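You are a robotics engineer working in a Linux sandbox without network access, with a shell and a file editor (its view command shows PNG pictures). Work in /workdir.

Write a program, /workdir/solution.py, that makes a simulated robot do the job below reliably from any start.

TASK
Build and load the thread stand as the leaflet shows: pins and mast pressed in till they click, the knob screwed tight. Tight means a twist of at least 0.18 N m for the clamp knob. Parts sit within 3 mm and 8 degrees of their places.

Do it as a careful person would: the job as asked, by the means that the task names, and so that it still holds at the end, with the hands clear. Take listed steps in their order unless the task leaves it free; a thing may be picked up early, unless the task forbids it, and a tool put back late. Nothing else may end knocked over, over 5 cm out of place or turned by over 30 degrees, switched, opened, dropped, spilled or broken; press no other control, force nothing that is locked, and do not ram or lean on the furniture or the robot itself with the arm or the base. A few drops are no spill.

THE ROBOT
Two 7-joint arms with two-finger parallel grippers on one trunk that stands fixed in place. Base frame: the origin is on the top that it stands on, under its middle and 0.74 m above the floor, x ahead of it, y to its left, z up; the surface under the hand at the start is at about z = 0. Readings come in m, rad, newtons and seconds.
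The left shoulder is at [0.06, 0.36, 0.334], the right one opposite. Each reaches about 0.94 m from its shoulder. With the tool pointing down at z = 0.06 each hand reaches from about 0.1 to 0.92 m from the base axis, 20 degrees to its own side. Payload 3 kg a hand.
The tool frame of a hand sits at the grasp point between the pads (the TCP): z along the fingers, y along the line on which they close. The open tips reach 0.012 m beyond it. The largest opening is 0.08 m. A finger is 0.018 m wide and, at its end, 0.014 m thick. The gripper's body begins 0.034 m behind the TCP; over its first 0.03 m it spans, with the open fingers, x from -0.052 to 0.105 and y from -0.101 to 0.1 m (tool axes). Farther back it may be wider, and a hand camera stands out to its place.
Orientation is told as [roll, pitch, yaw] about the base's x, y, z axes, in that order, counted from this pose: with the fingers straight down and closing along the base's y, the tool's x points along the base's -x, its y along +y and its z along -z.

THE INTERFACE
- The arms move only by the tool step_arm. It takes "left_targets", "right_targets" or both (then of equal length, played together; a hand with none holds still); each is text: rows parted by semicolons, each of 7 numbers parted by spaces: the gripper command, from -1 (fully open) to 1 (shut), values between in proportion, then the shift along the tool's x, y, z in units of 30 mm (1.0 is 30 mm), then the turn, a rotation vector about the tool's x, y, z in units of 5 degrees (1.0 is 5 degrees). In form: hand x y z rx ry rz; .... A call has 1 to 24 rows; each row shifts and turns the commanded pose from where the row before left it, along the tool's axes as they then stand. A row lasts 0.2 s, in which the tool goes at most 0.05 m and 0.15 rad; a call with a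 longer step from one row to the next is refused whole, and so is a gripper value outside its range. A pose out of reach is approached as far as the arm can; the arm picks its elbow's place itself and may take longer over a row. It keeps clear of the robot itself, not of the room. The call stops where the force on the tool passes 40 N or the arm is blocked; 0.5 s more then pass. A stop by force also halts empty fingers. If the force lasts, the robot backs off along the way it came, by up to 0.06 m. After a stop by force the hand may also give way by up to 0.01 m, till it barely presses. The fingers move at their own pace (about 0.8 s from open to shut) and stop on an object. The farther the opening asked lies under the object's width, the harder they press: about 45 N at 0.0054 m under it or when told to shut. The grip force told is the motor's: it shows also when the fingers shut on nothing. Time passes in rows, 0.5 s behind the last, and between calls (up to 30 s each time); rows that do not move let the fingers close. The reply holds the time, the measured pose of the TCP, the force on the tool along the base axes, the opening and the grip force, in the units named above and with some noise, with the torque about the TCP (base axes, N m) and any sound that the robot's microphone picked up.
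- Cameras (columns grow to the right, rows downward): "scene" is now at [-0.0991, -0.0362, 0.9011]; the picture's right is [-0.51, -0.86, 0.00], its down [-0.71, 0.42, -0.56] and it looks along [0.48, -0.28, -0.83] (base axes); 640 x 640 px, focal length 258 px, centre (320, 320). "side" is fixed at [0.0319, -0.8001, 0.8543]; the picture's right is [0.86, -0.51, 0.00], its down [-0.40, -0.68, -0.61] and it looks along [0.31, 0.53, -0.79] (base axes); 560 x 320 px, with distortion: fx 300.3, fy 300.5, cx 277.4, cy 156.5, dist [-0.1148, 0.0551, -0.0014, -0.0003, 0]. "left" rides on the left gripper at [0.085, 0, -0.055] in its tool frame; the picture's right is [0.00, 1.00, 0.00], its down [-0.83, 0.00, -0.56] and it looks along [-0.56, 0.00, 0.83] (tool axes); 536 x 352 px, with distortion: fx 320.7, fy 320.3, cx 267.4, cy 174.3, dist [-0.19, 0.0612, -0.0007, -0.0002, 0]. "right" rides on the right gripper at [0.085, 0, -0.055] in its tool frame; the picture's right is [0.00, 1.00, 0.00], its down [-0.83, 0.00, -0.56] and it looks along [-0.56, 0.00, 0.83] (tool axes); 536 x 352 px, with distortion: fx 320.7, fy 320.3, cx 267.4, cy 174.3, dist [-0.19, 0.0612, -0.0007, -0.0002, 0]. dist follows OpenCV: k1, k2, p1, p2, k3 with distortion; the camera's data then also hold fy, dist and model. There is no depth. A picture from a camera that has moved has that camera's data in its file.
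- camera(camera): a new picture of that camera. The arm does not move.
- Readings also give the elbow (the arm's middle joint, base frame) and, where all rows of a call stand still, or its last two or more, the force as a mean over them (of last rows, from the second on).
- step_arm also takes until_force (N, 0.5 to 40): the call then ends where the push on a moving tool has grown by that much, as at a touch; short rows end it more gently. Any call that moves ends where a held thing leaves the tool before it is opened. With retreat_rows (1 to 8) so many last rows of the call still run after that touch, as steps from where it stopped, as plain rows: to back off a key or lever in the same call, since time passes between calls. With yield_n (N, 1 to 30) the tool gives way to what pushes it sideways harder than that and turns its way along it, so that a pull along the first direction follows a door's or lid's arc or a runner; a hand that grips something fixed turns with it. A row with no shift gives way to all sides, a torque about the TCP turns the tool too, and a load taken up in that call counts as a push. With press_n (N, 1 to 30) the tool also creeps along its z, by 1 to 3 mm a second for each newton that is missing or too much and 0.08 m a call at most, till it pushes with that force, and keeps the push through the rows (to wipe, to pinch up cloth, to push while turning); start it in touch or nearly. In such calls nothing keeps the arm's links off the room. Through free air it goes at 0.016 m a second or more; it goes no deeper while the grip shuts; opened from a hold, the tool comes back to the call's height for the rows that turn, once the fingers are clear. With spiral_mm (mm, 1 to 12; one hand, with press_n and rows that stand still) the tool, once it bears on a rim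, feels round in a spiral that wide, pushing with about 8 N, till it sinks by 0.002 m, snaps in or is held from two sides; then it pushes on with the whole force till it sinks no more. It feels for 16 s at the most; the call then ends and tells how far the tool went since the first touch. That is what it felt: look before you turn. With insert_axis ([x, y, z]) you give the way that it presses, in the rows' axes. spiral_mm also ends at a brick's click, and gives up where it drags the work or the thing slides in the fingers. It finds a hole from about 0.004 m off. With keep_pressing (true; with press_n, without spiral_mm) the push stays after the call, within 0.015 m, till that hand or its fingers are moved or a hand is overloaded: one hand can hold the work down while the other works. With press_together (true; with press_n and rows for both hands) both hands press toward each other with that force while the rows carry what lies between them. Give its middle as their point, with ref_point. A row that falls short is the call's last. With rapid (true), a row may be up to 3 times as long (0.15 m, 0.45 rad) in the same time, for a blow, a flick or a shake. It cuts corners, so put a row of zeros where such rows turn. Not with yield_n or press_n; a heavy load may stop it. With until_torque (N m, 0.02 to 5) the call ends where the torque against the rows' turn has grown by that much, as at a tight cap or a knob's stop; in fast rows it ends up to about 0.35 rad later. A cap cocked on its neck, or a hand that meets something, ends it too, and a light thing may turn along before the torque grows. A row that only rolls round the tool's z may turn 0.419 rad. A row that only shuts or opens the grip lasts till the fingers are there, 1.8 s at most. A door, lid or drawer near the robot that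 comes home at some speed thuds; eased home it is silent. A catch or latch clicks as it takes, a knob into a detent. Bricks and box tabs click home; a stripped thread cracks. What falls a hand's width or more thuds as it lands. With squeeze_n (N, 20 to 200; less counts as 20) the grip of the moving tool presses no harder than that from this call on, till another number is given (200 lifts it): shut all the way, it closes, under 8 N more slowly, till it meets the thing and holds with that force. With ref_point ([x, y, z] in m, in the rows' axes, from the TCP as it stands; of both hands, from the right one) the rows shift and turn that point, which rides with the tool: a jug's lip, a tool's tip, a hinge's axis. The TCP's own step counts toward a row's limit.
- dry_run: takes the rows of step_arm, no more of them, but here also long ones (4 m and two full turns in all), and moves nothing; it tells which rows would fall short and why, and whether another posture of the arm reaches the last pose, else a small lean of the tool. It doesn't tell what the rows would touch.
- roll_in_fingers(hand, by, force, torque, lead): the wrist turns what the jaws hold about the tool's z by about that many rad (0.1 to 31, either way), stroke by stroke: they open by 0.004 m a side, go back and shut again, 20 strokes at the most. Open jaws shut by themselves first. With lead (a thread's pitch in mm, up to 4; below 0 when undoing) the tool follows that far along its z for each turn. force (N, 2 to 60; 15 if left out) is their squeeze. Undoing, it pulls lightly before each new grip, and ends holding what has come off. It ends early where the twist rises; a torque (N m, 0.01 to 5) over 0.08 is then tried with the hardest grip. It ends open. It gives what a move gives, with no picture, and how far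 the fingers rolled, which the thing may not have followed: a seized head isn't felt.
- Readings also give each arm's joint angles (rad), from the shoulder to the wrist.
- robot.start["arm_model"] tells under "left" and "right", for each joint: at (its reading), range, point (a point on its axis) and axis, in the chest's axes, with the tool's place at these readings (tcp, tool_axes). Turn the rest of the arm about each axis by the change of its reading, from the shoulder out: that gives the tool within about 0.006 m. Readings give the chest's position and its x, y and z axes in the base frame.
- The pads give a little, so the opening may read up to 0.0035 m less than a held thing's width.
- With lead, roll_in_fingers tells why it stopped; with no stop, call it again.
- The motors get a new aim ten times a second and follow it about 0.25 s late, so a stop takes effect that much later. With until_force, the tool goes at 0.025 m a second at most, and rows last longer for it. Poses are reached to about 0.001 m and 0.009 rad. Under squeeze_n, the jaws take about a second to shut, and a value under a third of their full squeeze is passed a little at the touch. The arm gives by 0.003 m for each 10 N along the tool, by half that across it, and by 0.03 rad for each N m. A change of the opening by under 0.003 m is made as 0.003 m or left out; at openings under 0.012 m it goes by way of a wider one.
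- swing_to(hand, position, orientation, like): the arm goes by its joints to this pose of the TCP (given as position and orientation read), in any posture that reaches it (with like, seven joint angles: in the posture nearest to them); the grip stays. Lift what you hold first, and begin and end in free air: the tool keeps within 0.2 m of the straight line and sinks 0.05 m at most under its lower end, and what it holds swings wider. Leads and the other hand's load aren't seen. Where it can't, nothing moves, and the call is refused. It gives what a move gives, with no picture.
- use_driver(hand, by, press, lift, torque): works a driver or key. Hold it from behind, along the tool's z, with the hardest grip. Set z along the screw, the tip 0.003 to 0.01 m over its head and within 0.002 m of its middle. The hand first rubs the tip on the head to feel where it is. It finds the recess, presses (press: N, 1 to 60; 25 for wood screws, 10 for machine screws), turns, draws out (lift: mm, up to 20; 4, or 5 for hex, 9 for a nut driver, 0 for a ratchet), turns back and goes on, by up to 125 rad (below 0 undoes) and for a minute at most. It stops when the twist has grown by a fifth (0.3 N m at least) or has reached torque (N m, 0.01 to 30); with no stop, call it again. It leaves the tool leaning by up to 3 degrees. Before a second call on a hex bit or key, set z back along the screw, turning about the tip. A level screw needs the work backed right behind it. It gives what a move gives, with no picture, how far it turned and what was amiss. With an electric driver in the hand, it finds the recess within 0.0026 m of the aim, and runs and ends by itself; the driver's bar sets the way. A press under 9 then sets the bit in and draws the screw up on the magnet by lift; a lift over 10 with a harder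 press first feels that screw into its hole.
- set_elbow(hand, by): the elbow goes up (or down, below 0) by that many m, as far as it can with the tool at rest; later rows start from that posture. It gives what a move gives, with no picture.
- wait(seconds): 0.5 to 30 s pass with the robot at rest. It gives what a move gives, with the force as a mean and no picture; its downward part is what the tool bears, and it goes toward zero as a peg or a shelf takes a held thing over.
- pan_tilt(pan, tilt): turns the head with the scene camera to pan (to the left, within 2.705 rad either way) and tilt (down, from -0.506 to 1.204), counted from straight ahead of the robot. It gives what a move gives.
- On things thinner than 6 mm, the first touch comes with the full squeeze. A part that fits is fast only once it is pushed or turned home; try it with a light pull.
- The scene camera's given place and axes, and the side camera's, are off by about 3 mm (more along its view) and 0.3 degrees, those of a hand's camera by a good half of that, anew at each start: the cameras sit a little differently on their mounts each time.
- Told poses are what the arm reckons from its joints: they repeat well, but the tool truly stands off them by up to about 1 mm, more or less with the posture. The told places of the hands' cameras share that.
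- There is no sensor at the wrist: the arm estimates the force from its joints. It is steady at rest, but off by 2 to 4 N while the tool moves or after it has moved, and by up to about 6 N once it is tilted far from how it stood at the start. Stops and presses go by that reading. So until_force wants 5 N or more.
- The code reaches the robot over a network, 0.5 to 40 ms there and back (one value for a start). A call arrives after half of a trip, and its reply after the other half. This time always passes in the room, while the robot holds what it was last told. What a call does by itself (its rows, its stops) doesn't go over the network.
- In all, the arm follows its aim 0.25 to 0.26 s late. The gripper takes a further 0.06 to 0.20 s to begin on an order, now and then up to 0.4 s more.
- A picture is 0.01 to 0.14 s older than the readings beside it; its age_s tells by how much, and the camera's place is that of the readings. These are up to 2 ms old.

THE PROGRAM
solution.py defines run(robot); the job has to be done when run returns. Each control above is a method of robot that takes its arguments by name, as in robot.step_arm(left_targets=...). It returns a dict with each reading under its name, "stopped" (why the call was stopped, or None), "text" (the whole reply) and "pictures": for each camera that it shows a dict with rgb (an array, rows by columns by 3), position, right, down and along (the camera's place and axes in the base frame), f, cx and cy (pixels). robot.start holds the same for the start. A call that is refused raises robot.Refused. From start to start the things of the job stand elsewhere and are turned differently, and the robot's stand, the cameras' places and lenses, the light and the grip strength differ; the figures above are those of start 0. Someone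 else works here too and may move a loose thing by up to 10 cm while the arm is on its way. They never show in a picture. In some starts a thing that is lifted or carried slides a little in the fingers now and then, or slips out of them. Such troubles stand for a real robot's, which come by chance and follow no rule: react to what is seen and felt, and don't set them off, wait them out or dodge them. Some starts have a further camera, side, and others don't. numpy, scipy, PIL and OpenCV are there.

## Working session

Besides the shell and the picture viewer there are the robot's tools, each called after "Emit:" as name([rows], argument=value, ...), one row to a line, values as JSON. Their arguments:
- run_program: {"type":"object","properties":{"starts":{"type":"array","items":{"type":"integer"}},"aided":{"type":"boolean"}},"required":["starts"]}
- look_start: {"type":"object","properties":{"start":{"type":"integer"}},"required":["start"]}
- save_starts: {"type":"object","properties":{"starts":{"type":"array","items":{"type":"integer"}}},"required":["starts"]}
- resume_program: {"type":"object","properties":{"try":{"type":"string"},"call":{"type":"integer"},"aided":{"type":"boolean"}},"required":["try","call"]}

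Start 0 reads:
time: 0.0
left_position: [0.6157, -0.0762, 0.275]
left_orientation: [0.0, 0.0, 0.0]
left_force: [0.0, 0.0, 0.0]
left_wrist_torque: [0.0, 0.0, 0.0]
left_gripper_width: 0.0801
left_gripper_force: 0.1
left_joint angles: [0.62, 0.545, 0.061, 1.443, -0.035, 1.155, 0.684]
left_elbow: [0.248, 0.2199, 0.562]
right_position: [0.4766, -0.5066, 0.3341]
right_orientation: [0.0, 0.0, 0.002]
right_force: [0.0, 0.0, 0.0]
right_wrist_torque: [0.0, 0.0, 0.0]
right_gripper_width: 0.0801
right_gripper_force: 0.0
right_joint angles: [-0.351, -0.319, 0.012, 2.409, 0.003, 1.052, -0.344]
right_elbow: [0.0412, -0.352, 0.6601]
chest position: [0.0001, -0.0001, 0.3339]
chest axes: [[1.0, 0.0004, 0.0], [-0.0004, 1.0, 0.0], [0.0, 0.0, 1.0]]
head pan, tilt: [-0.536, 0.981]
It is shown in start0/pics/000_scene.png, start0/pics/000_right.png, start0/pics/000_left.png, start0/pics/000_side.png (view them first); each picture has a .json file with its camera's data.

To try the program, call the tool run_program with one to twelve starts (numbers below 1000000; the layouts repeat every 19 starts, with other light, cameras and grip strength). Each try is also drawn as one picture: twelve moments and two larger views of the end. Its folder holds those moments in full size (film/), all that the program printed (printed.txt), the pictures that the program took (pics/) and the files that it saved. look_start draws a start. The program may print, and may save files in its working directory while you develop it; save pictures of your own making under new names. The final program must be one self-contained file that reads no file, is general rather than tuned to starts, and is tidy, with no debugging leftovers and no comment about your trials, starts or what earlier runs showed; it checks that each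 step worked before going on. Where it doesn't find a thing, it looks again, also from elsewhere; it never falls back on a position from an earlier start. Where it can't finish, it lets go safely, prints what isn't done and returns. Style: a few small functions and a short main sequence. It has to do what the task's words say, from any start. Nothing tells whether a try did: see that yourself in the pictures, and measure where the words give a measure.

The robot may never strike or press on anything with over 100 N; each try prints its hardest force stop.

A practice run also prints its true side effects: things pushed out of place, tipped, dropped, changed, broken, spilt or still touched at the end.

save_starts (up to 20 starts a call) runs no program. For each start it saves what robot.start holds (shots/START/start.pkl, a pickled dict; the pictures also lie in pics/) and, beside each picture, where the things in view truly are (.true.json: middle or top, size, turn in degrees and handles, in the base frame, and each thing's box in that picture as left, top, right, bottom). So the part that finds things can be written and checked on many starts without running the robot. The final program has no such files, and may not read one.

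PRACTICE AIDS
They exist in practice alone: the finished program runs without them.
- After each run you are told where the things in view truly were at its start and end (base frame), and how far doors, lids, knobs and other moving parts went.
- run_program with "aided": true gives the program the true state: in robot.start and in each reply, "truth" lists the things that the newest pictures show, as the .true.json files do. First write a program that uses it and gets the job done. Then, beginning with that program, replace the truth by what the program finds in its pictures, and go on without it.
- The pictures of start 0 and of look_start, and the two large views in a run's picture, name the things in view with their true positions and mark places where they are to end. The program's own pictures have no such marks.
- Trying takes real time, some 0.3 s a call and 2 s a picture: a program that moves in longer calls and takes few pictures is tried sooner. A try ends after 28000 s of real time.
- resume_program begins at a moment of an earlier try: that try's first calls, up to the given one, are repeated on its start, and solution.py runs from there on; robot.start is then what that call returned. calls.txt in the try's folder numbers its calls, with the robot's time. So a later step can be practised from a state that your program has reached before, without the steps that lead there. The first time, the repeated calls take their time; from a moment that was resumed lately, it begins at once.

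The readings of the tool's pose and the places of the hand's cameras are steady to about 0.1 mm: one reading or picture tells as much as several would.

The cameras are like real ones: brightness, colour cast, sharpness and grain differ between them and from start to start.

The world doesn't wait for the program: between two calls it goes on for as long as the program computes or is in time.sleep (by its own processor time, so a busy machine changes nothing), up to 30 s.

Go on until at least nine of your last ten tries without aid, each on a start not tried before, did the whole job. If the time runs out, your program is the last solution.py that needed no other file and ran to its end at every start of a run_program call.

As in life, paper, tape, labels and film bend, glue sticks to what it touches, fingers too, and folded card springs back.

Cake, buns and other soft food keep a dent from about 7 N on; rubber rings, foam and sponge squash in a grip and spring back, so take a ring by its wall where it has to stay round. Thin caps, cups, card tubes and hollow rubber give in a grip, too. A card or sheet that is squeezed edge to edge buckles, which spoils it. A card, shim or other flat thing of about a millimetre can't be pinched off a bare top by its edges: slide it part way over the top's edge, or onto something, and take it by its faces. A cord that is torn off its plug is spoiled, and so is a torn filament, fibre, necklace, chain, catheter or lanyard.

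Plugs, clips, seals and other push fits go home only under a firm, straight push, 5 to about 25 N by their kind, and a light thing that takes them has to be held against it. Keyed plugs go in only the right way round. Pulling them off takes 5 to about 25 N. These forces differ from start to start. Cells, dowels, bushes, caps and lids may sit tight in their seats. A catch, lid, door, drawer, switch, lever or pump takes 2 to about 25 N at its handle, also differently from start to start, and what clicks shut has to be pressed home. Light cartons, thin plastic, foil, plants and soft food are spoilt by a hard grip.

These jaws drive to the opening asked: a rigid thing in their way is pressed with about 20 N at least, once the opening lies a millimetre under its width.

```bash
cd /workdir; ls -laR . | head -50; for f in start0/pics/*.json; do echo $f; cat $f; echo; done; nproc; free -g; python3 -c "import numpy, scipy, cv2, PIL; print(numpy.__version__, scipy.__version__, cv2.__version__, PIL.__version__)"
```

```text
.:
total 16
drwxr-xr-x  4 agent agent 4096 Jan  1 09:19 .
drwxr-xr-x 22 root  root  4096 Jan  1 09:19 ..
drwxr-xr-x  2 agent agent 4096 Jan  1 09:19 pics
drwxr-xr-x  3 agent agent 4096 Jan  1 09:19 start0

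./pics:
total 8
drwxr-xr-x 2 agent agent 4096 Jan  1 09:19 .
drwxr-xr-x 4 agent agent 4096 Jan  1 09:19 ..

./start0:
total 12
drwxr-xr-x 3 agent agent 4096 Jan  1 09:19 .
drwxr-xr-x 4 agent agent 4096 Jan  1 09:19 ..
drwxr-xr-x 2 agent agent 4096 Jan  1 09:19 pics

./start0/pics:
total 1432
drwxr-xr-x 2 agent agent   4096 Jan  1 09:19 .
drwxr-xr-x 3 agent agent   4096 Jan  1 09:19 ..
-rw-r--r-- 1 agent agent    275 Jan  1  1970 000_left.json
-rw-r--r-- 1 agent agent 265539 Jan  1  1970 000_left.png
-rw-r--r-- 1 agent agent    273 Jan  1  1970 000_right.json
-rw-r--r-- 1 agent agent 240374 Jan  1  1970 000_right.png
-rw-r--r-- 1 agent agent    201 Jan  1  1970 000_scene.json
-rw-r--r-- 1 agent agent 621961 Jan  1  1970 000_scene.png
-rw-r--r-- 1 agent agent    278 Jan  1  1970 000_side.json
-rw-r--r-- 1 agent agent 308006 Jan  1  1970 000_side.png
start0/pics/000_left.json
{"position": [0.5309, -0.0755, 0.3298], "right": [-0.0008, 1.0, -0.0008], "down": [0.8266, 0.001, 0.5628], "along": [0.5628, -0.0002, -0.8266], "f": 320.7, "cx": 267.4, "cy": 174.3, "fy": 320.3, "dist": [-0.19, 0.0612, -0.0007, -0.0002, 0], "model": "radial", "age_s": 0.033}
start0/pics/000_right.json
{"position": [0.3915, -0.5061, 0.3886], "right": [-0.0012, 1.0, -0.0009], "down": [0.8267, 0.0015, 0.5625], "along": [0.5625, -0.0, -0.8267], "f": 320.7, "cx": 267.4, "cy": 174.3, "fy": 320.3, "dist": [-0.19, 0.0612, -0.0007, -0.0002, 0], "model": "radial", "age_s": 0.023}
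start0/pics/000_scene.json
{"position": [-0.0991, -0.0362, 0.9011], "right": [-0.5109, -0.8596, 0.0], "down": [-0.7146, 0.4247, -0.5558], "along": [0.4778, -0.2839, -0.8313], "f": 257.6, "cx": 320.0, "cy": 320.0, "age_s": 0.045}
start0/pics/000_side.json
{"position": [0.0319, -0.8001, 0.8543], "right": [0.861, -0.5085, 0.0], "down": [-0.4018, -0.6803, -0.6129], "along": [0.3117, 0.5277, -0.7901], "f": 300.3, "cx": 277.4, "cy": 156.5, "fy": 300.5, "dist": [-0.1148, 0.0551, -0.0014, -0.0003, 0], "model": "radial", "age_s": 0.038}
2
               total        used        free      shared  buff/cache   available
Mem:               3           0           3           0           0           3
Swap:              0           0           0
2.3.5 1.16.1 4.12.0 12.3.0
```

View /workdir/start0/pics/000_scene.png

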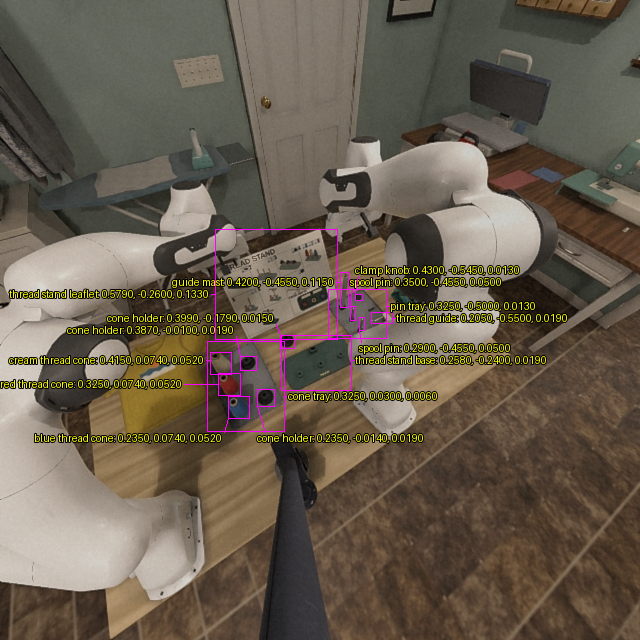

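View /workdir/start0/pics/000_right.png

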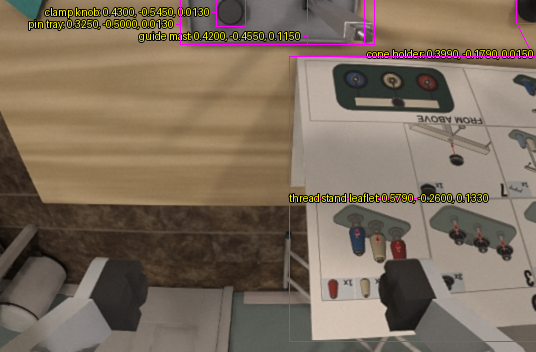

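View /workdir/start0/pics/000_left.png

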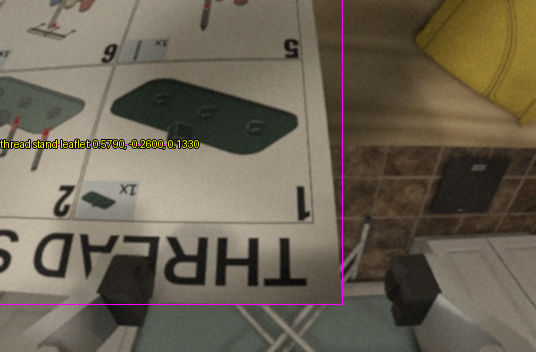

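View /workdir/start0/pics/000_side.png

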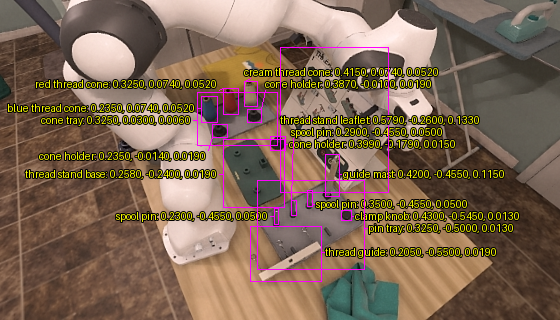

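Emit:
save_starts(starts=[0,1,2,3,4,5,6,7,8,9,10,11,12,13,14,15,16,17,18])

```text
shots/0: start.pkl, pics/000_scene.true.json, pics/000_right.true.json, pics/000_left.true.json, pics/000_side.true.json
shots/1: start.pkl, pics/000_scene.true.json, pics/000_right.true.json, pics/000_left.true.json, pics/000_side.true.json
shots/2: start.pkl, pics/000_scene.true.json, pics/000_right.true.json, pics/000_left.true.json, pics/000_side.true.json
shots/3: start.pkl, pics/000_scene.true.json, pics/000_right.true.json, pics/000_left.true.json, pics/000_side.true.json
shots/4: start.pkl, pics/000_scene.true.json, pics/000_right.true.json, pics/000_left.true.json, pics/000_side.true.json
shots/5: start.pkl, pics/000_scene.true.json, pics/000_right.true.json, pics/000_left.true.json, pics/000_side.true.json
shots/6: start.pkl, pics/000_scene.true.json, pics/000_right.true.json, pics/000_left.true.json, pics/000_side.true.json
shots/7: start.pkl, pics/000_scene.true.json, pics/000_right.true.json, pics/000_left.true.json, pics/000_side.true.json
shots/8: start.pkl, pics/000_scene.true.json, pics/000_right.true.json, pics/000_left.true.json, pics/000_side.true.json
shots/9: start.pkl, pics/000_scene.true.json, pics/000_right.true.json, pics/000_left.true.json, pics/000_side.true.json
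shots/10: start.pkl, pics/000_scene.true.json, pics/000_right.true.json, pics/000_left.true.json, pics/000_side.true.json
shots/11: start.pkl, pics/000_scene.true.json, pics/000_right.true.json, pics/000_left.true.json, pics/000_side.true.json
shots/12: start.pkl, pics/000_scene.true.json, pics/000_right.true.json, pics/000_left.true.json, pics/000_side.true.json
shots/13: start.pkl, pics/000_scene.true.json, pics/000_right.true.json, pics/000_left.true.json, pics/000_side.true.json
shots/14: start.pkl, pics/000_scene.true.json, pics/000_right.true.json, pics/000_left.true.json, pics/000_side.true.json
shots/15: start.pkl, pics/000_scene.true.json, pics/000_right.true.json, pics/000_left.true.json, pics/000_side.true.json
shots/16: start.pkl, pics/000_scene.true.json, pics/000_right.true.json, pics/000_left.true.json, pics/000_side.true.json
shots/17: start.pkl, pics/000_scene.true.json, pics/000_right.true.json, pics/000_left.true.json, pics/000_side.true.json
shots/18: start.pkl, pics/000_scene.true.json, pics/000_right.true.json, pics/000_left.true.json, pics/000_side.true.json
```

```bash
cd /workdir; ls -R shots/0; cat shots/0/pics/000_scene.true.json; echo; python3 -c "
import pickle
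s=pickle.load(open('shots/0/start.pkl','rb'))
for k,v in s.items():
    if k=='pictures':
        for c,p in v.items(): print(c,{a:(b if a!='rgb' else b.shape) for a,b in p.items()})
    else: print(k,':',v)
"
```

```text
shots/0:
pics
start.pkl

shots/0/pics:
000_left.json
000_left.png
000_left.true.json
000_right.json
000_right.png
000_right.true.json
000_scene.json
000_scene.png
000_scene.true.json
000_side.json
000_side.png
000_side.true.json
{"time_s": 0.0, "things": [{"name": "thread stand base", "centre": [0.258, -0.24, 0.019], "size": [0.27, 0.133, 0.038], "yaw": -93.0, "tilt": 0, "foot_top_z": [0.0, 0.038], "box": [281, 335, 351, 390]}, {"name": "cone holder", "centre": [0.235, -0.014, 0.019], "size": [0.056, 0.053, 0.03], "yaw": -90.0, "tilt": 0, "foot_top_z": [0.004, 0.034], "box": [257, 389, 274, 406]}, {"name": "red thread cone", "centre": [0.325, 0.074, 0.052], "size": [0.056, 0.053, 0.096], "yaw": -90.0, "tilt": 0, "foot_top_z": [0.004, 0.1], "box": [218, 373, 240, 395]}, {"name": "cone holder", "centre": [0.387, -0.01, 0.019], "size": [0.056, 0.053, 0.03], "yaw": 121.0, "tilt": 0, "foot_top_z": [0.004, 0.034], "box": [240, 356, 256, 370]}, {"name": "cream thread cone", "centre": [0.415, 0.074, 0.052], "size": [0.056, 0.053, 0.096], "yaw": -90.0, "tilt": 0, "foot_top_z": [0.004, 0.1], "box": [210, 352, 231, 374]}, {"name": "cone holder", "centre": [0.399, -0.179, 0.015], "size": [0.056, 0.053, 0.03], "yaw": -148.0, "tilt": 0, "foot_top_z": [0.0, 0.03], "box": [280, 335, 294, 348]}, {"name": "blue thread cone", "centre": [0.235, 0.074, 0.052], "size": [0.056, 0.053, 0.096], "yaw": -90.0, "tilt": 0, "foot_top_z": [0.004, 0.1], "box": [228, 396, 249, 418]}, {"name": "thread guide", "centre": [0.205, -0.55, 0.019], "size": [0.19, 0.082, 0.012], "yaw": 179.0,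 "tilt": 1, "foot_top_z": [0.01, 0.027], "box": [371, 312, 392, 323]}, {"name": "spool pin", "centre": [0.23, -0.455, 0.05], "size": [0.01, 0.01, 0.092], "yaw": -90.0, "tilt": 0, "foot_top_z": [0.004, 0.096]}, {"name": "spool pin", "centre": [0.29, -0.455, 0.05], "size": [0.01, 0.01, 0.092], "yaw": -90.0, "tilt": 0, "foot_top_z": [0.004, 0.096], "box": [359, 317, 364, 330]}, {"name": "spool pin", "centre": [0.35, -0.455, 0.05], "size": [0.01, 0.01, 0.092], "yaw": -90.0, "tilt": 0, "foot_top_z": [0.004, 0.096], "box": [350, 306, 355, 320]}, {"name": "guide mast", "centre": [0.42, -0.455, 0.115], "size": [0.016, 0.01, 0.222], "yaw": -90.0, "tilt": 0, "foot_top_z": [0.004, 0.226], "box": [340, 272, 348, 307]}, {"name": "clamp knob", "centre": [0.43, -0.545, 0.013], "size": [0.03, 0.029, 0.018], "yaw": -90.0, "tilt": 0, "foot_top_z": [0.004, 0.022], "box": [355, 294, 362, 300]}, {"name": "thread stand leaflet", "centre": [0.579, -0.26, 0.133], "size": [0.42, 0.193, 0.265], "yaw": -90.0, "tilt": 0, "foot_top_z": [0.0, 0.265], "box": [215, 229, 337, 339]}, {"name": "pin tray", "centre": [0.325, -0.5, 0.013], "size": [0.19, 0.28, 0.026], "yaw": -90.0, "tilt": 0, "foot_top_z": [0.0, 0.026], "box": [328, 289, 386, 338]}, {"name": "cone tray", "centre": [0.325, 0.03, 0.006], "size": [0.19, 0.28, 0.012], "yaw": -90.0, "tilt": 0, "foot_top_z": [0.0, 0.012], "box": [207, 341, 284, 431]}]}
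stopped : None
text : time: 0.0
left_position: [0.6157, -0.0762, 0.275]
left_orientation: [0.0, 0.0, 0.0]
left_force: [0.0, 0.0, 0.0]
left_wrist_torque: [0.0, 0.0, 0.0]
left_gripper_width: 0.0801
left_gripper_force: 0.1
left_joint angles: [0.62, 0.545, 0.061, 1.443, -0.035, 1.155, 0.684]
left_elbow: [0.248, 0.2199, 0.562]
right_position: [0.4766, -0.5066, 0.3341]
right_orientation: [0.0, 0.0, 0.002]
right_force: [0.0, 0.0, 0.0]
right_wrist_torque: [0.0, 0.0, 0.0]
right_gripper_width: 0.0801
right_gripper_force: 0.0
right_joint angles: [-0.351, -0.319, 0.012, 2.409, 0.003, 1.052, -0.344]
right_elbow: [0.0412, -0.352, 0.6601]
chest position: [0.0001, -0.0001, 0.3339]
chest axes: [[1.0, 0.0004, 0.0], [-0.0004, 1.0, 0.0], [0.0, 0.0, 1.0]]
head pan, tilt: [-0.536, 0.981]
time : 0.0
left_position : [0.6157, -0.0762, 0.275]
left_orientation : [0.0, 0.0, 0.0]
left_force : [0.0, 0.0, 0.0]
left_wrist_torque : [0.0, 0.0, 0.0]
left_gripper_width : 0.0801
left_gripper_force : 0.1
left_joint angles : [0.62, 0.545, 0.061, 1.443, -0.035, 1.155, 0.684]
left_elbow : [0.248, 0.2199, 0.562]
right_position : [0.4766, -0.5066, 0.3341]
right_orientation : [0.0, 0.0, 0.002]
right_force : [0.0, 0.0, 0.0]
right_wrist_torque : [0.0, 0.0, 0.0]
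right_gripper_width : 0.0801
right_gripper_force : 0.0
right_joint angles : [-0.351, -0.319, 0.012, 2.409, 0.003, 1.052, -0.344]
right_elbow : [0.0412, -0.352, 0.6601]
chest position : [0.0001, -0.0001, 0.3339]
chest axes : [[1.0, 0.0004, 0.0], [-0.0004, 1.0, 0.0], [0.0, 0.0, 1.0]]
head pan, tilt : [-0.536, 0.981]
scene {'position': array([-0.0991, -0.0362,  0.9011]), 'right': array([-0.5109, -0.8596,  0.    ]), 'down': array([-0.7146,  0.4247, -0.5558]), 'along': array([ 0.4778, -0.2839, -0.8313]), 'f': 257.6, 'cx': 320.0, 'cy': 320.0, 'age_s': 0.045, 'rgb': (640, 640, 3)}
right {'position': array([ 0.3915, -0.5061,  0.3886]), 'right': array([-1.2e-03,  1.0e+00, -9.0e-04]), 'down': array([0.8267, 0.0015, 0.5625]), 'along': array([ 0.5625, -0.    , -0.8267]), 'f': 320.7, 'cx': 267.4, 'cy': 174.3, 'fy': 320.3, 'dist': array([-0.19  ,  0.0612, -0.0007, -0.0002,  0.    ]), 'model': 'radial', 'age_s': 0.023, 'rgb': (352, 536, 3)}
left {'position': array([ 0.5309, -0.0755,  0.3298]), 'right': array([-8.e-04,  1.e+00, -8.e-04]), 'down': array([0.8266, 0.001 , 0.5628]), 'along': array([ 5.628e-01, -2.000e-04, -8.266e-01]), 'f': 320.7, 'cx': 267.4, 'cy': 174.3, 'fy': 320.3, 'dist': array([-0.19  ,  0.0612, -0.0007, -0.0002,  0.    ]), 'model': 'radial', 'age_s': 0.033, 'rgb': (352, 536, 3)}
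side {'position': array([ 0.0319, -0.8001,  0.8543]), 'right': array([ 0.861 , -0.5085,  0.    ]), 'down': array([-0.4018, -0.6803, -0.6129]), 'along': array([ 0.3117,  0.5277, -0.7901]), 'f': 300.3, 'cx': 277.4, 'cy': 156.5, 'fy': 300.5, 'dist': array([-0.1148,  0.0551, -0.0014, -0.0003,  0.    ]), 'model': 'radial', 'age_s': 0.038, 'rgb': (320, 560, 3)}
arm_model : {'left': {'at': [0.61872, 0.54419, 0.06039, 1.44321, -0.03421, 1.15506, 0.68469], 'range': [[-2.86234, 2.86234], [-1.72788, 1.72788], [-2.86234, 2.86234], [0.10472, 3.03687], [-2.86234, 2.86234], [-0.57596, 3.12414], [-3.64774, 2.07694]], 'point': [[0.06, 0.36, 0.0], [0.06, 0.36, 0.0], [0.1933, 0.2651, 0.2704], [0.2478, 0.2202, 0.2278], [0.5476, -0.0207, 0.1482], [0.5476, -0.0207, 0.1482], [0.6158, -0.0764, 0.0412]], 'axis': [[0.0, 0.0, -1.0], [0.5801, 0.8146, 0.0], [-0.4217, 0.3003, -0.8556], [0.6211, 0.7831, -0.0312], [-0.7089, 0.5783, 0.4037], [0.6321, 0.7749, 0.0], [-0.0001, 0.0001, 1.0]], 'slides': [False, False, False, False, False, False, False], 'tcp': [0.6158, -0.0764, -0.0588], 'tool_axes': [[-1.0, -0.0005, -0.0001], [-0.0005, 1.0, -0.0001], [0.0001, -0.0001, -1.0]]}, 'right': {'at': [-0.35168, -0.31957, 0.01187, 2.40925, 0.00419, 1.05208, -0.34348], 'range': [[-2.86234, 2.86234], [-1.72788, 1.72788], [-2.86234, 2.86234], [0.10472, 3.03687], [-2.86234, 2.86234], [-0.57596, 3.12414], [-3.64774, 2.07694]], 'point': [[0.06, -0.36, 0.0], [0.06, -0.36, 0.0], [-0.0332, -0.3258, 0.3], [0.0407, -0.3519, 0.326], [0.3934, -0.4773, 0.2071], [0.3934, -0.4773, 0.2071], [0.4763, -0.5068, 0.1001]], 'axis': [[0.0, 0.0, 1.0], [0.3445, 0.9388, 0.0], [-0.2949, 0.1082, 0.9494], [0.3339, 0.9426, -0.0037], [0.8179, -0.2917, -0.4959], [0.3358, 0.9419, -0.0002], [-0.0002, -0.0001, -1.0]], 'slides': [False, False, False, False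, False, False, False], 'tcp': [0.4763, -0.5068, 0.0001], 'tool_axes': [[-1.0, -0.001, 0.0002], [-0.001, 1.0, -0.0001], [-0.0002, -0.0001, -1.0]]}}
```

```bash
cd /workdir; python3 -c "
import pickle,json,glob
for i in range(19):
    s=pickle.load(open(f'shots/{i}/start.pkl','rb'))
    print('== start',i, s['left_position'], s['left_orientation'], s['right_position'], s['right_orientation'], s['chest position'], s['head pan, tilt'], list(s['pictures']), s['pictures']['scene']['f'], s['pictures']['left']['f'], s['pictures']['scene']['position'])
    T={}
    for f in glob.glob(f'shots/{i}/pics/*.true.json'):
        for t in json.load(open(f))['things']:
            T[(t['name'],tuple(t['centre']))]=t
    for k in sorted(T):
        t=T[k]; print('   ',t['name'],t['centre'],t['size'],t['yaw'],t['tilt'])
" > all_truth.txt; head -120 all_truth.txt
```

```text
== start 0 [0.6157, -0.0762, 0.275] [0.0, 0.0, 0.0] [0.4766, -0.5066, 0.3341] [0.0, 0.0, 0.002] [0.0001, -0.0001, 0.3339] [-0.536, 0.981] ['scene', 'right', 'left', 'side'] 257.6 320.7 [-0.0991 -0.0362  0.9011]
    blue thread cone [0.235, 0.074, 0.052] [0.056, 0.053, 0.096] -90.0 0
    clamp knob [0.43, -0.545, 0.013] [0.03, 0.029, 0.018] -90.0 0
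    cone holder [0.235, -0.014, 0.019] [0.056, 0.053, 0.03] -90.0 0
    cone holder [0.387, -0.01, 0.019] [0.056, 0.053, 0.03] 121.0 0
    cone holder [0.399, -0.179, 0.015] [0.056, 0.053, 0.03] -148.0 0
    cone tray [0.325, 0.03, 0.006] [0.19, 0.28, 0.012] -90.0 0
    cream thread cone [0.415, 0.074, 0.052] [0.056, 0.053, 0.096] -90.0 0
    guide mast [0.42, -0.455, 0.115] [0.016, 0.01, 0.222] -90.0 0
    pin tray [0.325, -0.5, 0.013] [0.19, 0.28, 0.026] -90.0 0
    red thread cone [0.325, 0.074, 0.052] [0.056, 0.053, 0.096] -90.0 0
    spool pin [0.23, -0.455, 0.05] [0.01, 0.01, 0.092] -90.0 0
    spool pin [0.29, -0.455, 0.05] [0.01, 0.01, 0.092] -90.0 0
    spool pin [0.35, -0.455, 0.05] [0.01, 0.01, 0.092] -90.0 0
    thread guide [0.205, -0.55, 0.019] [0.19, 0.082, 0.012] 179.0 1
    thread stand base [0.258, -0.24, 0.019] [0.27, 0.133, 0.038] -93.0 0
    thread stand leaflet [0.579, -0.26, 0.133] [0.42, 0.193, 0.265] -90.0 0
== start 1 [0.6186, 0.2193, 0.2638] [0.0, 0.0, 0.002] [0.4573, -0.3153, 0.2704] [0.0, 0.0, 0.0] [0.0, 0.0001, 0.3339] [-0.066, 1.082] ['scene', 'right', 'left', 'side'] 256.1 320.7 [-0.0958 -0.0043  0.8942]
    blue thread cone [0.268, 0.302, 0.052] [0.056, 0.053, 0.096] 91.0 0
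    clamp knob [0.438, -0.356, 0.013] [0.03, 0.029, 0.018] -92.0 0
    cone holder [0.245, 0.192, 0.019] [0.056, 0.053, 0.03] -93.0 0
    cone holder [0.335, 0.187, 0.019] [0.056, 0.053, 0.03] -93.0 0
    cone holder [0.43, 0.195, 0.019] [0.056, 0.053, 0.03] 180.0 0
    cone tray [0.337, 0.231, 0.006] [0.19, 0.28, 0.012] -93.0 0
    cream thread cone [0.43, 0.269, 0.052] [0.056, 0.053, 0.096] -93.0 0
    guide mast [0.432, -0.266, 0.115] [0.016, 0.01, 0.222] -92.0 0
    pin tray [0.335, -0.307, 0.013] [0.19, 0.28, 0.026] -92.0 0
    red thread cone [0.34, 0.274, 0.052] [0.056, 0.053, 0.096] -93.0 0
    spool pin [0.242, -0.259, 0.05] [0.01, 0.01, 0.092] -92.0 0
    spool pin [0.302, -0.261, 0.05] [0.01, 0.01, 0.092] -92.0 0
    spool pin [0.362, -0.263, 0.05] [0.01, 0.01, 0.092] -92.0 0
    thread guide [0.233, -0.344, 0.019] [0.19, 0.082, 0.012] 172.0 1
    thread stand base [0.317, -0.057, 0.019] [0.27, 0.133, 0.038] 144.0 0
    thread stand leaflet [0.595, -0.035, 0.133] [0.42, 0.193, 0.265] -90.0 0
== start 2 [0.543, 0.1278, 0.3208] [0.0, 0.0, 0.002] [0.491, -0.2874, 0.3021] [-0.002, 0.0, 0.002] [0.0001, -0.0001, 0.3342] [-0.216, 1.079] ['scene', 'right', 'left', 'side'] 240.2 320.7 [-0.0969 -0.0139  0.8946]
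    blue thread cone [0.241, 0.279, 0.052] [0.056, 0.053, 0.096] -93.0 0
    clamp knob [0.443, -0.363, 0.013] [0.03, 0.029, 0.018] -90.0 0
    cone holder [0.237, 0.191, 0.019] [0.056, 0.053, 0.03] -93.0 0
    cone holder [0.327, 0.187, 0.019] [0.056, 0.053, 0.03] -93.0 0
    cone holder [0.417, 0.183, 0.019] [0.056, 0.053, 0.03] -93.0 0
    cone tray [0.329, 0.231, 0.006] [0.19, 0.28, 0.012] -93.0 0
    cream thread cone [0.421, 0.271, 0.052] [0.056, 0.053, 0.096] -93.0 0
    guide mast [0.434, -0.273, 0.115] [0.016, 0.01, 0.222] -90.0 0
    pin tray [0.339, -0.317, 0.013] [0.19, 0.28, 0.026] -90.0 0
    red thread cone [0.331, 0.275, 0.052] [0.056, 0.053, 0.096] -93.0 0
    spool pin [0.244, -0.272, 0.05] [0.01, 0.01, 0.092] -90.0 0
    spool pin [0.304, -0.272, 0.05] [0.01, 0.01, 0.092] -90.0 0
    spool pin [0.364, -0.273, 0.05] [0.01, 0.01, 0.092] -90.0 0
    thread guide [0.293, -0.362, 0.019] [0.19, 0.082, 0.012] 20.0 7
    thread stand base [0.332, -0.049, 0.019] [0.27, 0.133, 0.038] -37.0 0
    thread stand leaflet [0.6, -0.081, 0.133] [0.42, 0.193, 0.265] -89.0 0
== start 3 [0.6036, -0.0414, 0.2419] [0.002, 0.0, -0.002] [0.4727, -0.4896, 0.3509] [-0.002, 0.0, 0.002] [0.0001, -0.0, 0.3341] [-0.251, 1.101] ['scene', 'right', 'left', 'side'] 241.3 320.7 [-0.099  -0.0157  0.893 ]
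    blue thread cone [0.235, 0.174, 0.052] [0.056, 0.053, 0.096] -90.0 0
    clamp knob [0.43, -0.445, 0.013] [0.03, 0.029, 0.018] -90.0 0
    cone holder [0.235, 0.086, 0.019] [0.056, 0.053, 0.03] -90.0 0
    cone holder [0.403, 0.088, 0.019] [0.056, 0.053, 0.03] 15.0 0
    cone holder [0.41, -0.044, 0.015] [0.056, 0.053, 0.03] 20.0 0
    cone tray [0.325, 0.13, 0.006] [0.19, 0.28, 0.012] -90.0 0
    cream thread cone [0.415, 0.174, 0.052] [0.056, 0.053, 0.096] -90.0 0
    guide mast [0.42, -0.355, 0.115] [0.016, 0.01, 0.222] -90.0 0
    pin tray [0.325, -0.4, 0.013] [0.19, 0.28, 0.026] -90.0 0
    red thread cone [0.325, 0.174, 0.052] [0.056, 0.053, 0.096] -90.0 0
    spool pin [0.23, -0.355, 0.05] [0.01, 0.01, 0.092] -90.0 0
    spool pin [0.29, -0.355, 0.05] [0.01, 0.01, 0.092] -90.0 0
    spool pin [0.35, -0.355, 0.05] [0.01, 0.01, 0.092] -90.0 0
    thread guide [0.266, -0.476, 0.017] [0.19, 0.082, 0.012] -29.0 5
    thread stand base [0.228, -0.142, 0.019] [0.27, 0.133, 0.038] 71.0 0
    thread stand leaflet [0.588, -0.204, 0.133] [0.42, 0.193, 0.265] -90.0 0
== start 4 [0.5227, -0.0152, 0.2814] [0.0, 0.0, 0.004] [0.3065, -0.4468, 0.3396] [0.0, 0.0, 0.0] [0.0, -0.0, 0.3339] [-0.534, 1.065] ['scene', 'right', 'left', 'side'] 260.6 320.7 [-0.1037 -0.0333  0.8954]
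    blue thread cone [0.235, 0.074, 0.052] [0.056, 0.053, 0.096] -90.0 0
    clamp knob [0.446, -0.542, 0.013] [0.03, 0.029, 0.018] -87.0 0
    cone holder [0.235, -0.014, 0.019] [0.056, 0.053, 0.03] -90.0 0
    cone holder [0.325, -0.014, 0.019] [0.056, 0.053, 0.03] -90.0 0
    cone holder [0.415, -0.014, 0.019] [0.056, 0.053, 0.03] -90.0 0
    cone tray [0.325, 0.03, 0.006] [0.19, 0.28, 0.012] -90.0 0
    cream thread cone [0.415, 0.074, 0.052] [0.056, 0.053, 0.096] -90.0 0
    guide mast [0.431, -0.453, 0.115] [0.016, 0.01, 0.222] -87.0 0
    pin tray [0.339, -0.503, 0.013] [0.19, 0.28, 0.026] -87.0 0
    red thread cone [0.325, 0.074, 0.052] [0.056, 0.053, 0.096] -90.0 0
    spool pin [0.242, -0.463, 0.05] [0.01, 0.01, 0.092] -87.0 0
    spool pin [0.302, -0.46, 0.05] [0.01, 0.01, 0.092] -87.0 0
    spool pin [0.362, -0.456, 0.05] [0.01, 0.01, 0.092] -87.0 0
    thread guide [0.198, -0.56, 0.018] [0.19, 0.082, 0.012] -16.0 1
    thread stand base [0.327, -0.268, 0.019] [0.27, 0.133, 0.038] -12.0 0
    thread stand leaflet [0.595, -0.235, 0.133] [0.42, 0.193, 0.265] -90.0 0
== start 5 [0.5359, 0.2232, 0.2446] [-0.002, -0.002, 0.0] [0.6204, -0.2072, 0.3137] [0.0, 0.0, 0.0] [0.0001, -0.0, 0.334] [0.033, 1.072] ['scene', 'right', 'left', 'side'] 328.1 320.7 [-0.095   0.0021  0.895 ]
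    blue thread cone [0.235, 0.324, 0.052] [0.056, 0.053, 0.096] -90.0 0
    clamp knob [0.43, -0.295, 0.013] [0.03, 0.029, 0.018] -90.0 0
    cone holder [0.235, 0.236, 0.019] [0.056, 0.053, 0.03] -90.0 0
    cone holder [0.325, 0.236, 0.019] [0.056, 0.053, 0.03] -90.0 0
    cone holder [0.395, 0.073, 0.015] [0.056, 0.053, 0.03] 130.0 0
    cone tray [0.325, 0.28, 0.006] [0.19, 0.28, 0.012] -90.0 0
    cream thread cone [0.415, 0.324, 0.052] [0.056, 0.053, 0.096] -90.0 0
    guide mast [0.42, -0.205, 0.115] [0.016, 0.01, 0.222] -90.0 0
    red thread cone [0.325, 0.324, 0.052] [0.056, 0.053, 0.096] -90.0 0
    spool pin [0.23, -0.205, 0.05] [0.01, 0.01, 0.092] -90.0 0
    spool pin [0.29, -0.205, 0.05] [0.01, 0.01, 0.092] -90.0 0
    spool pin [0.35, -0.205, 0.05] [0.01, 0.01, 0.092] -90.0 0
    thread guide [0.303, -0.351, 0.013] [0.19, 0.082, 0.012] 6.0 12
    thread stand base [0.262, 0.005, 0.019] [0.27, 0.133, 0.038] -92.0 0
    thread stand leaflet [0.591, -0.055, 0.133] [0.42, 0.193, 0.265] -90.0 0Traceback (most recent call last):
  File "<string>", line 11, in <module>
    t=T[k]; print('   ',t['name'],t['centre'],t['size'],t['yaw'],t['tilt'])
                                              ~^^^^^^^^
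KeyError: 'size'
```

```bash
cd /workdir; mkdir -p v; python3 -c "
from PIL import Image
W=Image.new('RGB',(5*400,4*400))
for i in range(19):
    im=Image.open(f'shots/{i}/pics/000_scene.png').crop((140,160,500,520)).resize((400,400),Image.LANCZOS)
    W.paste(im,((i%5)*400,(i//5)*400))
W.save('v/scenes.png')
"
```

```text
(no output)
```

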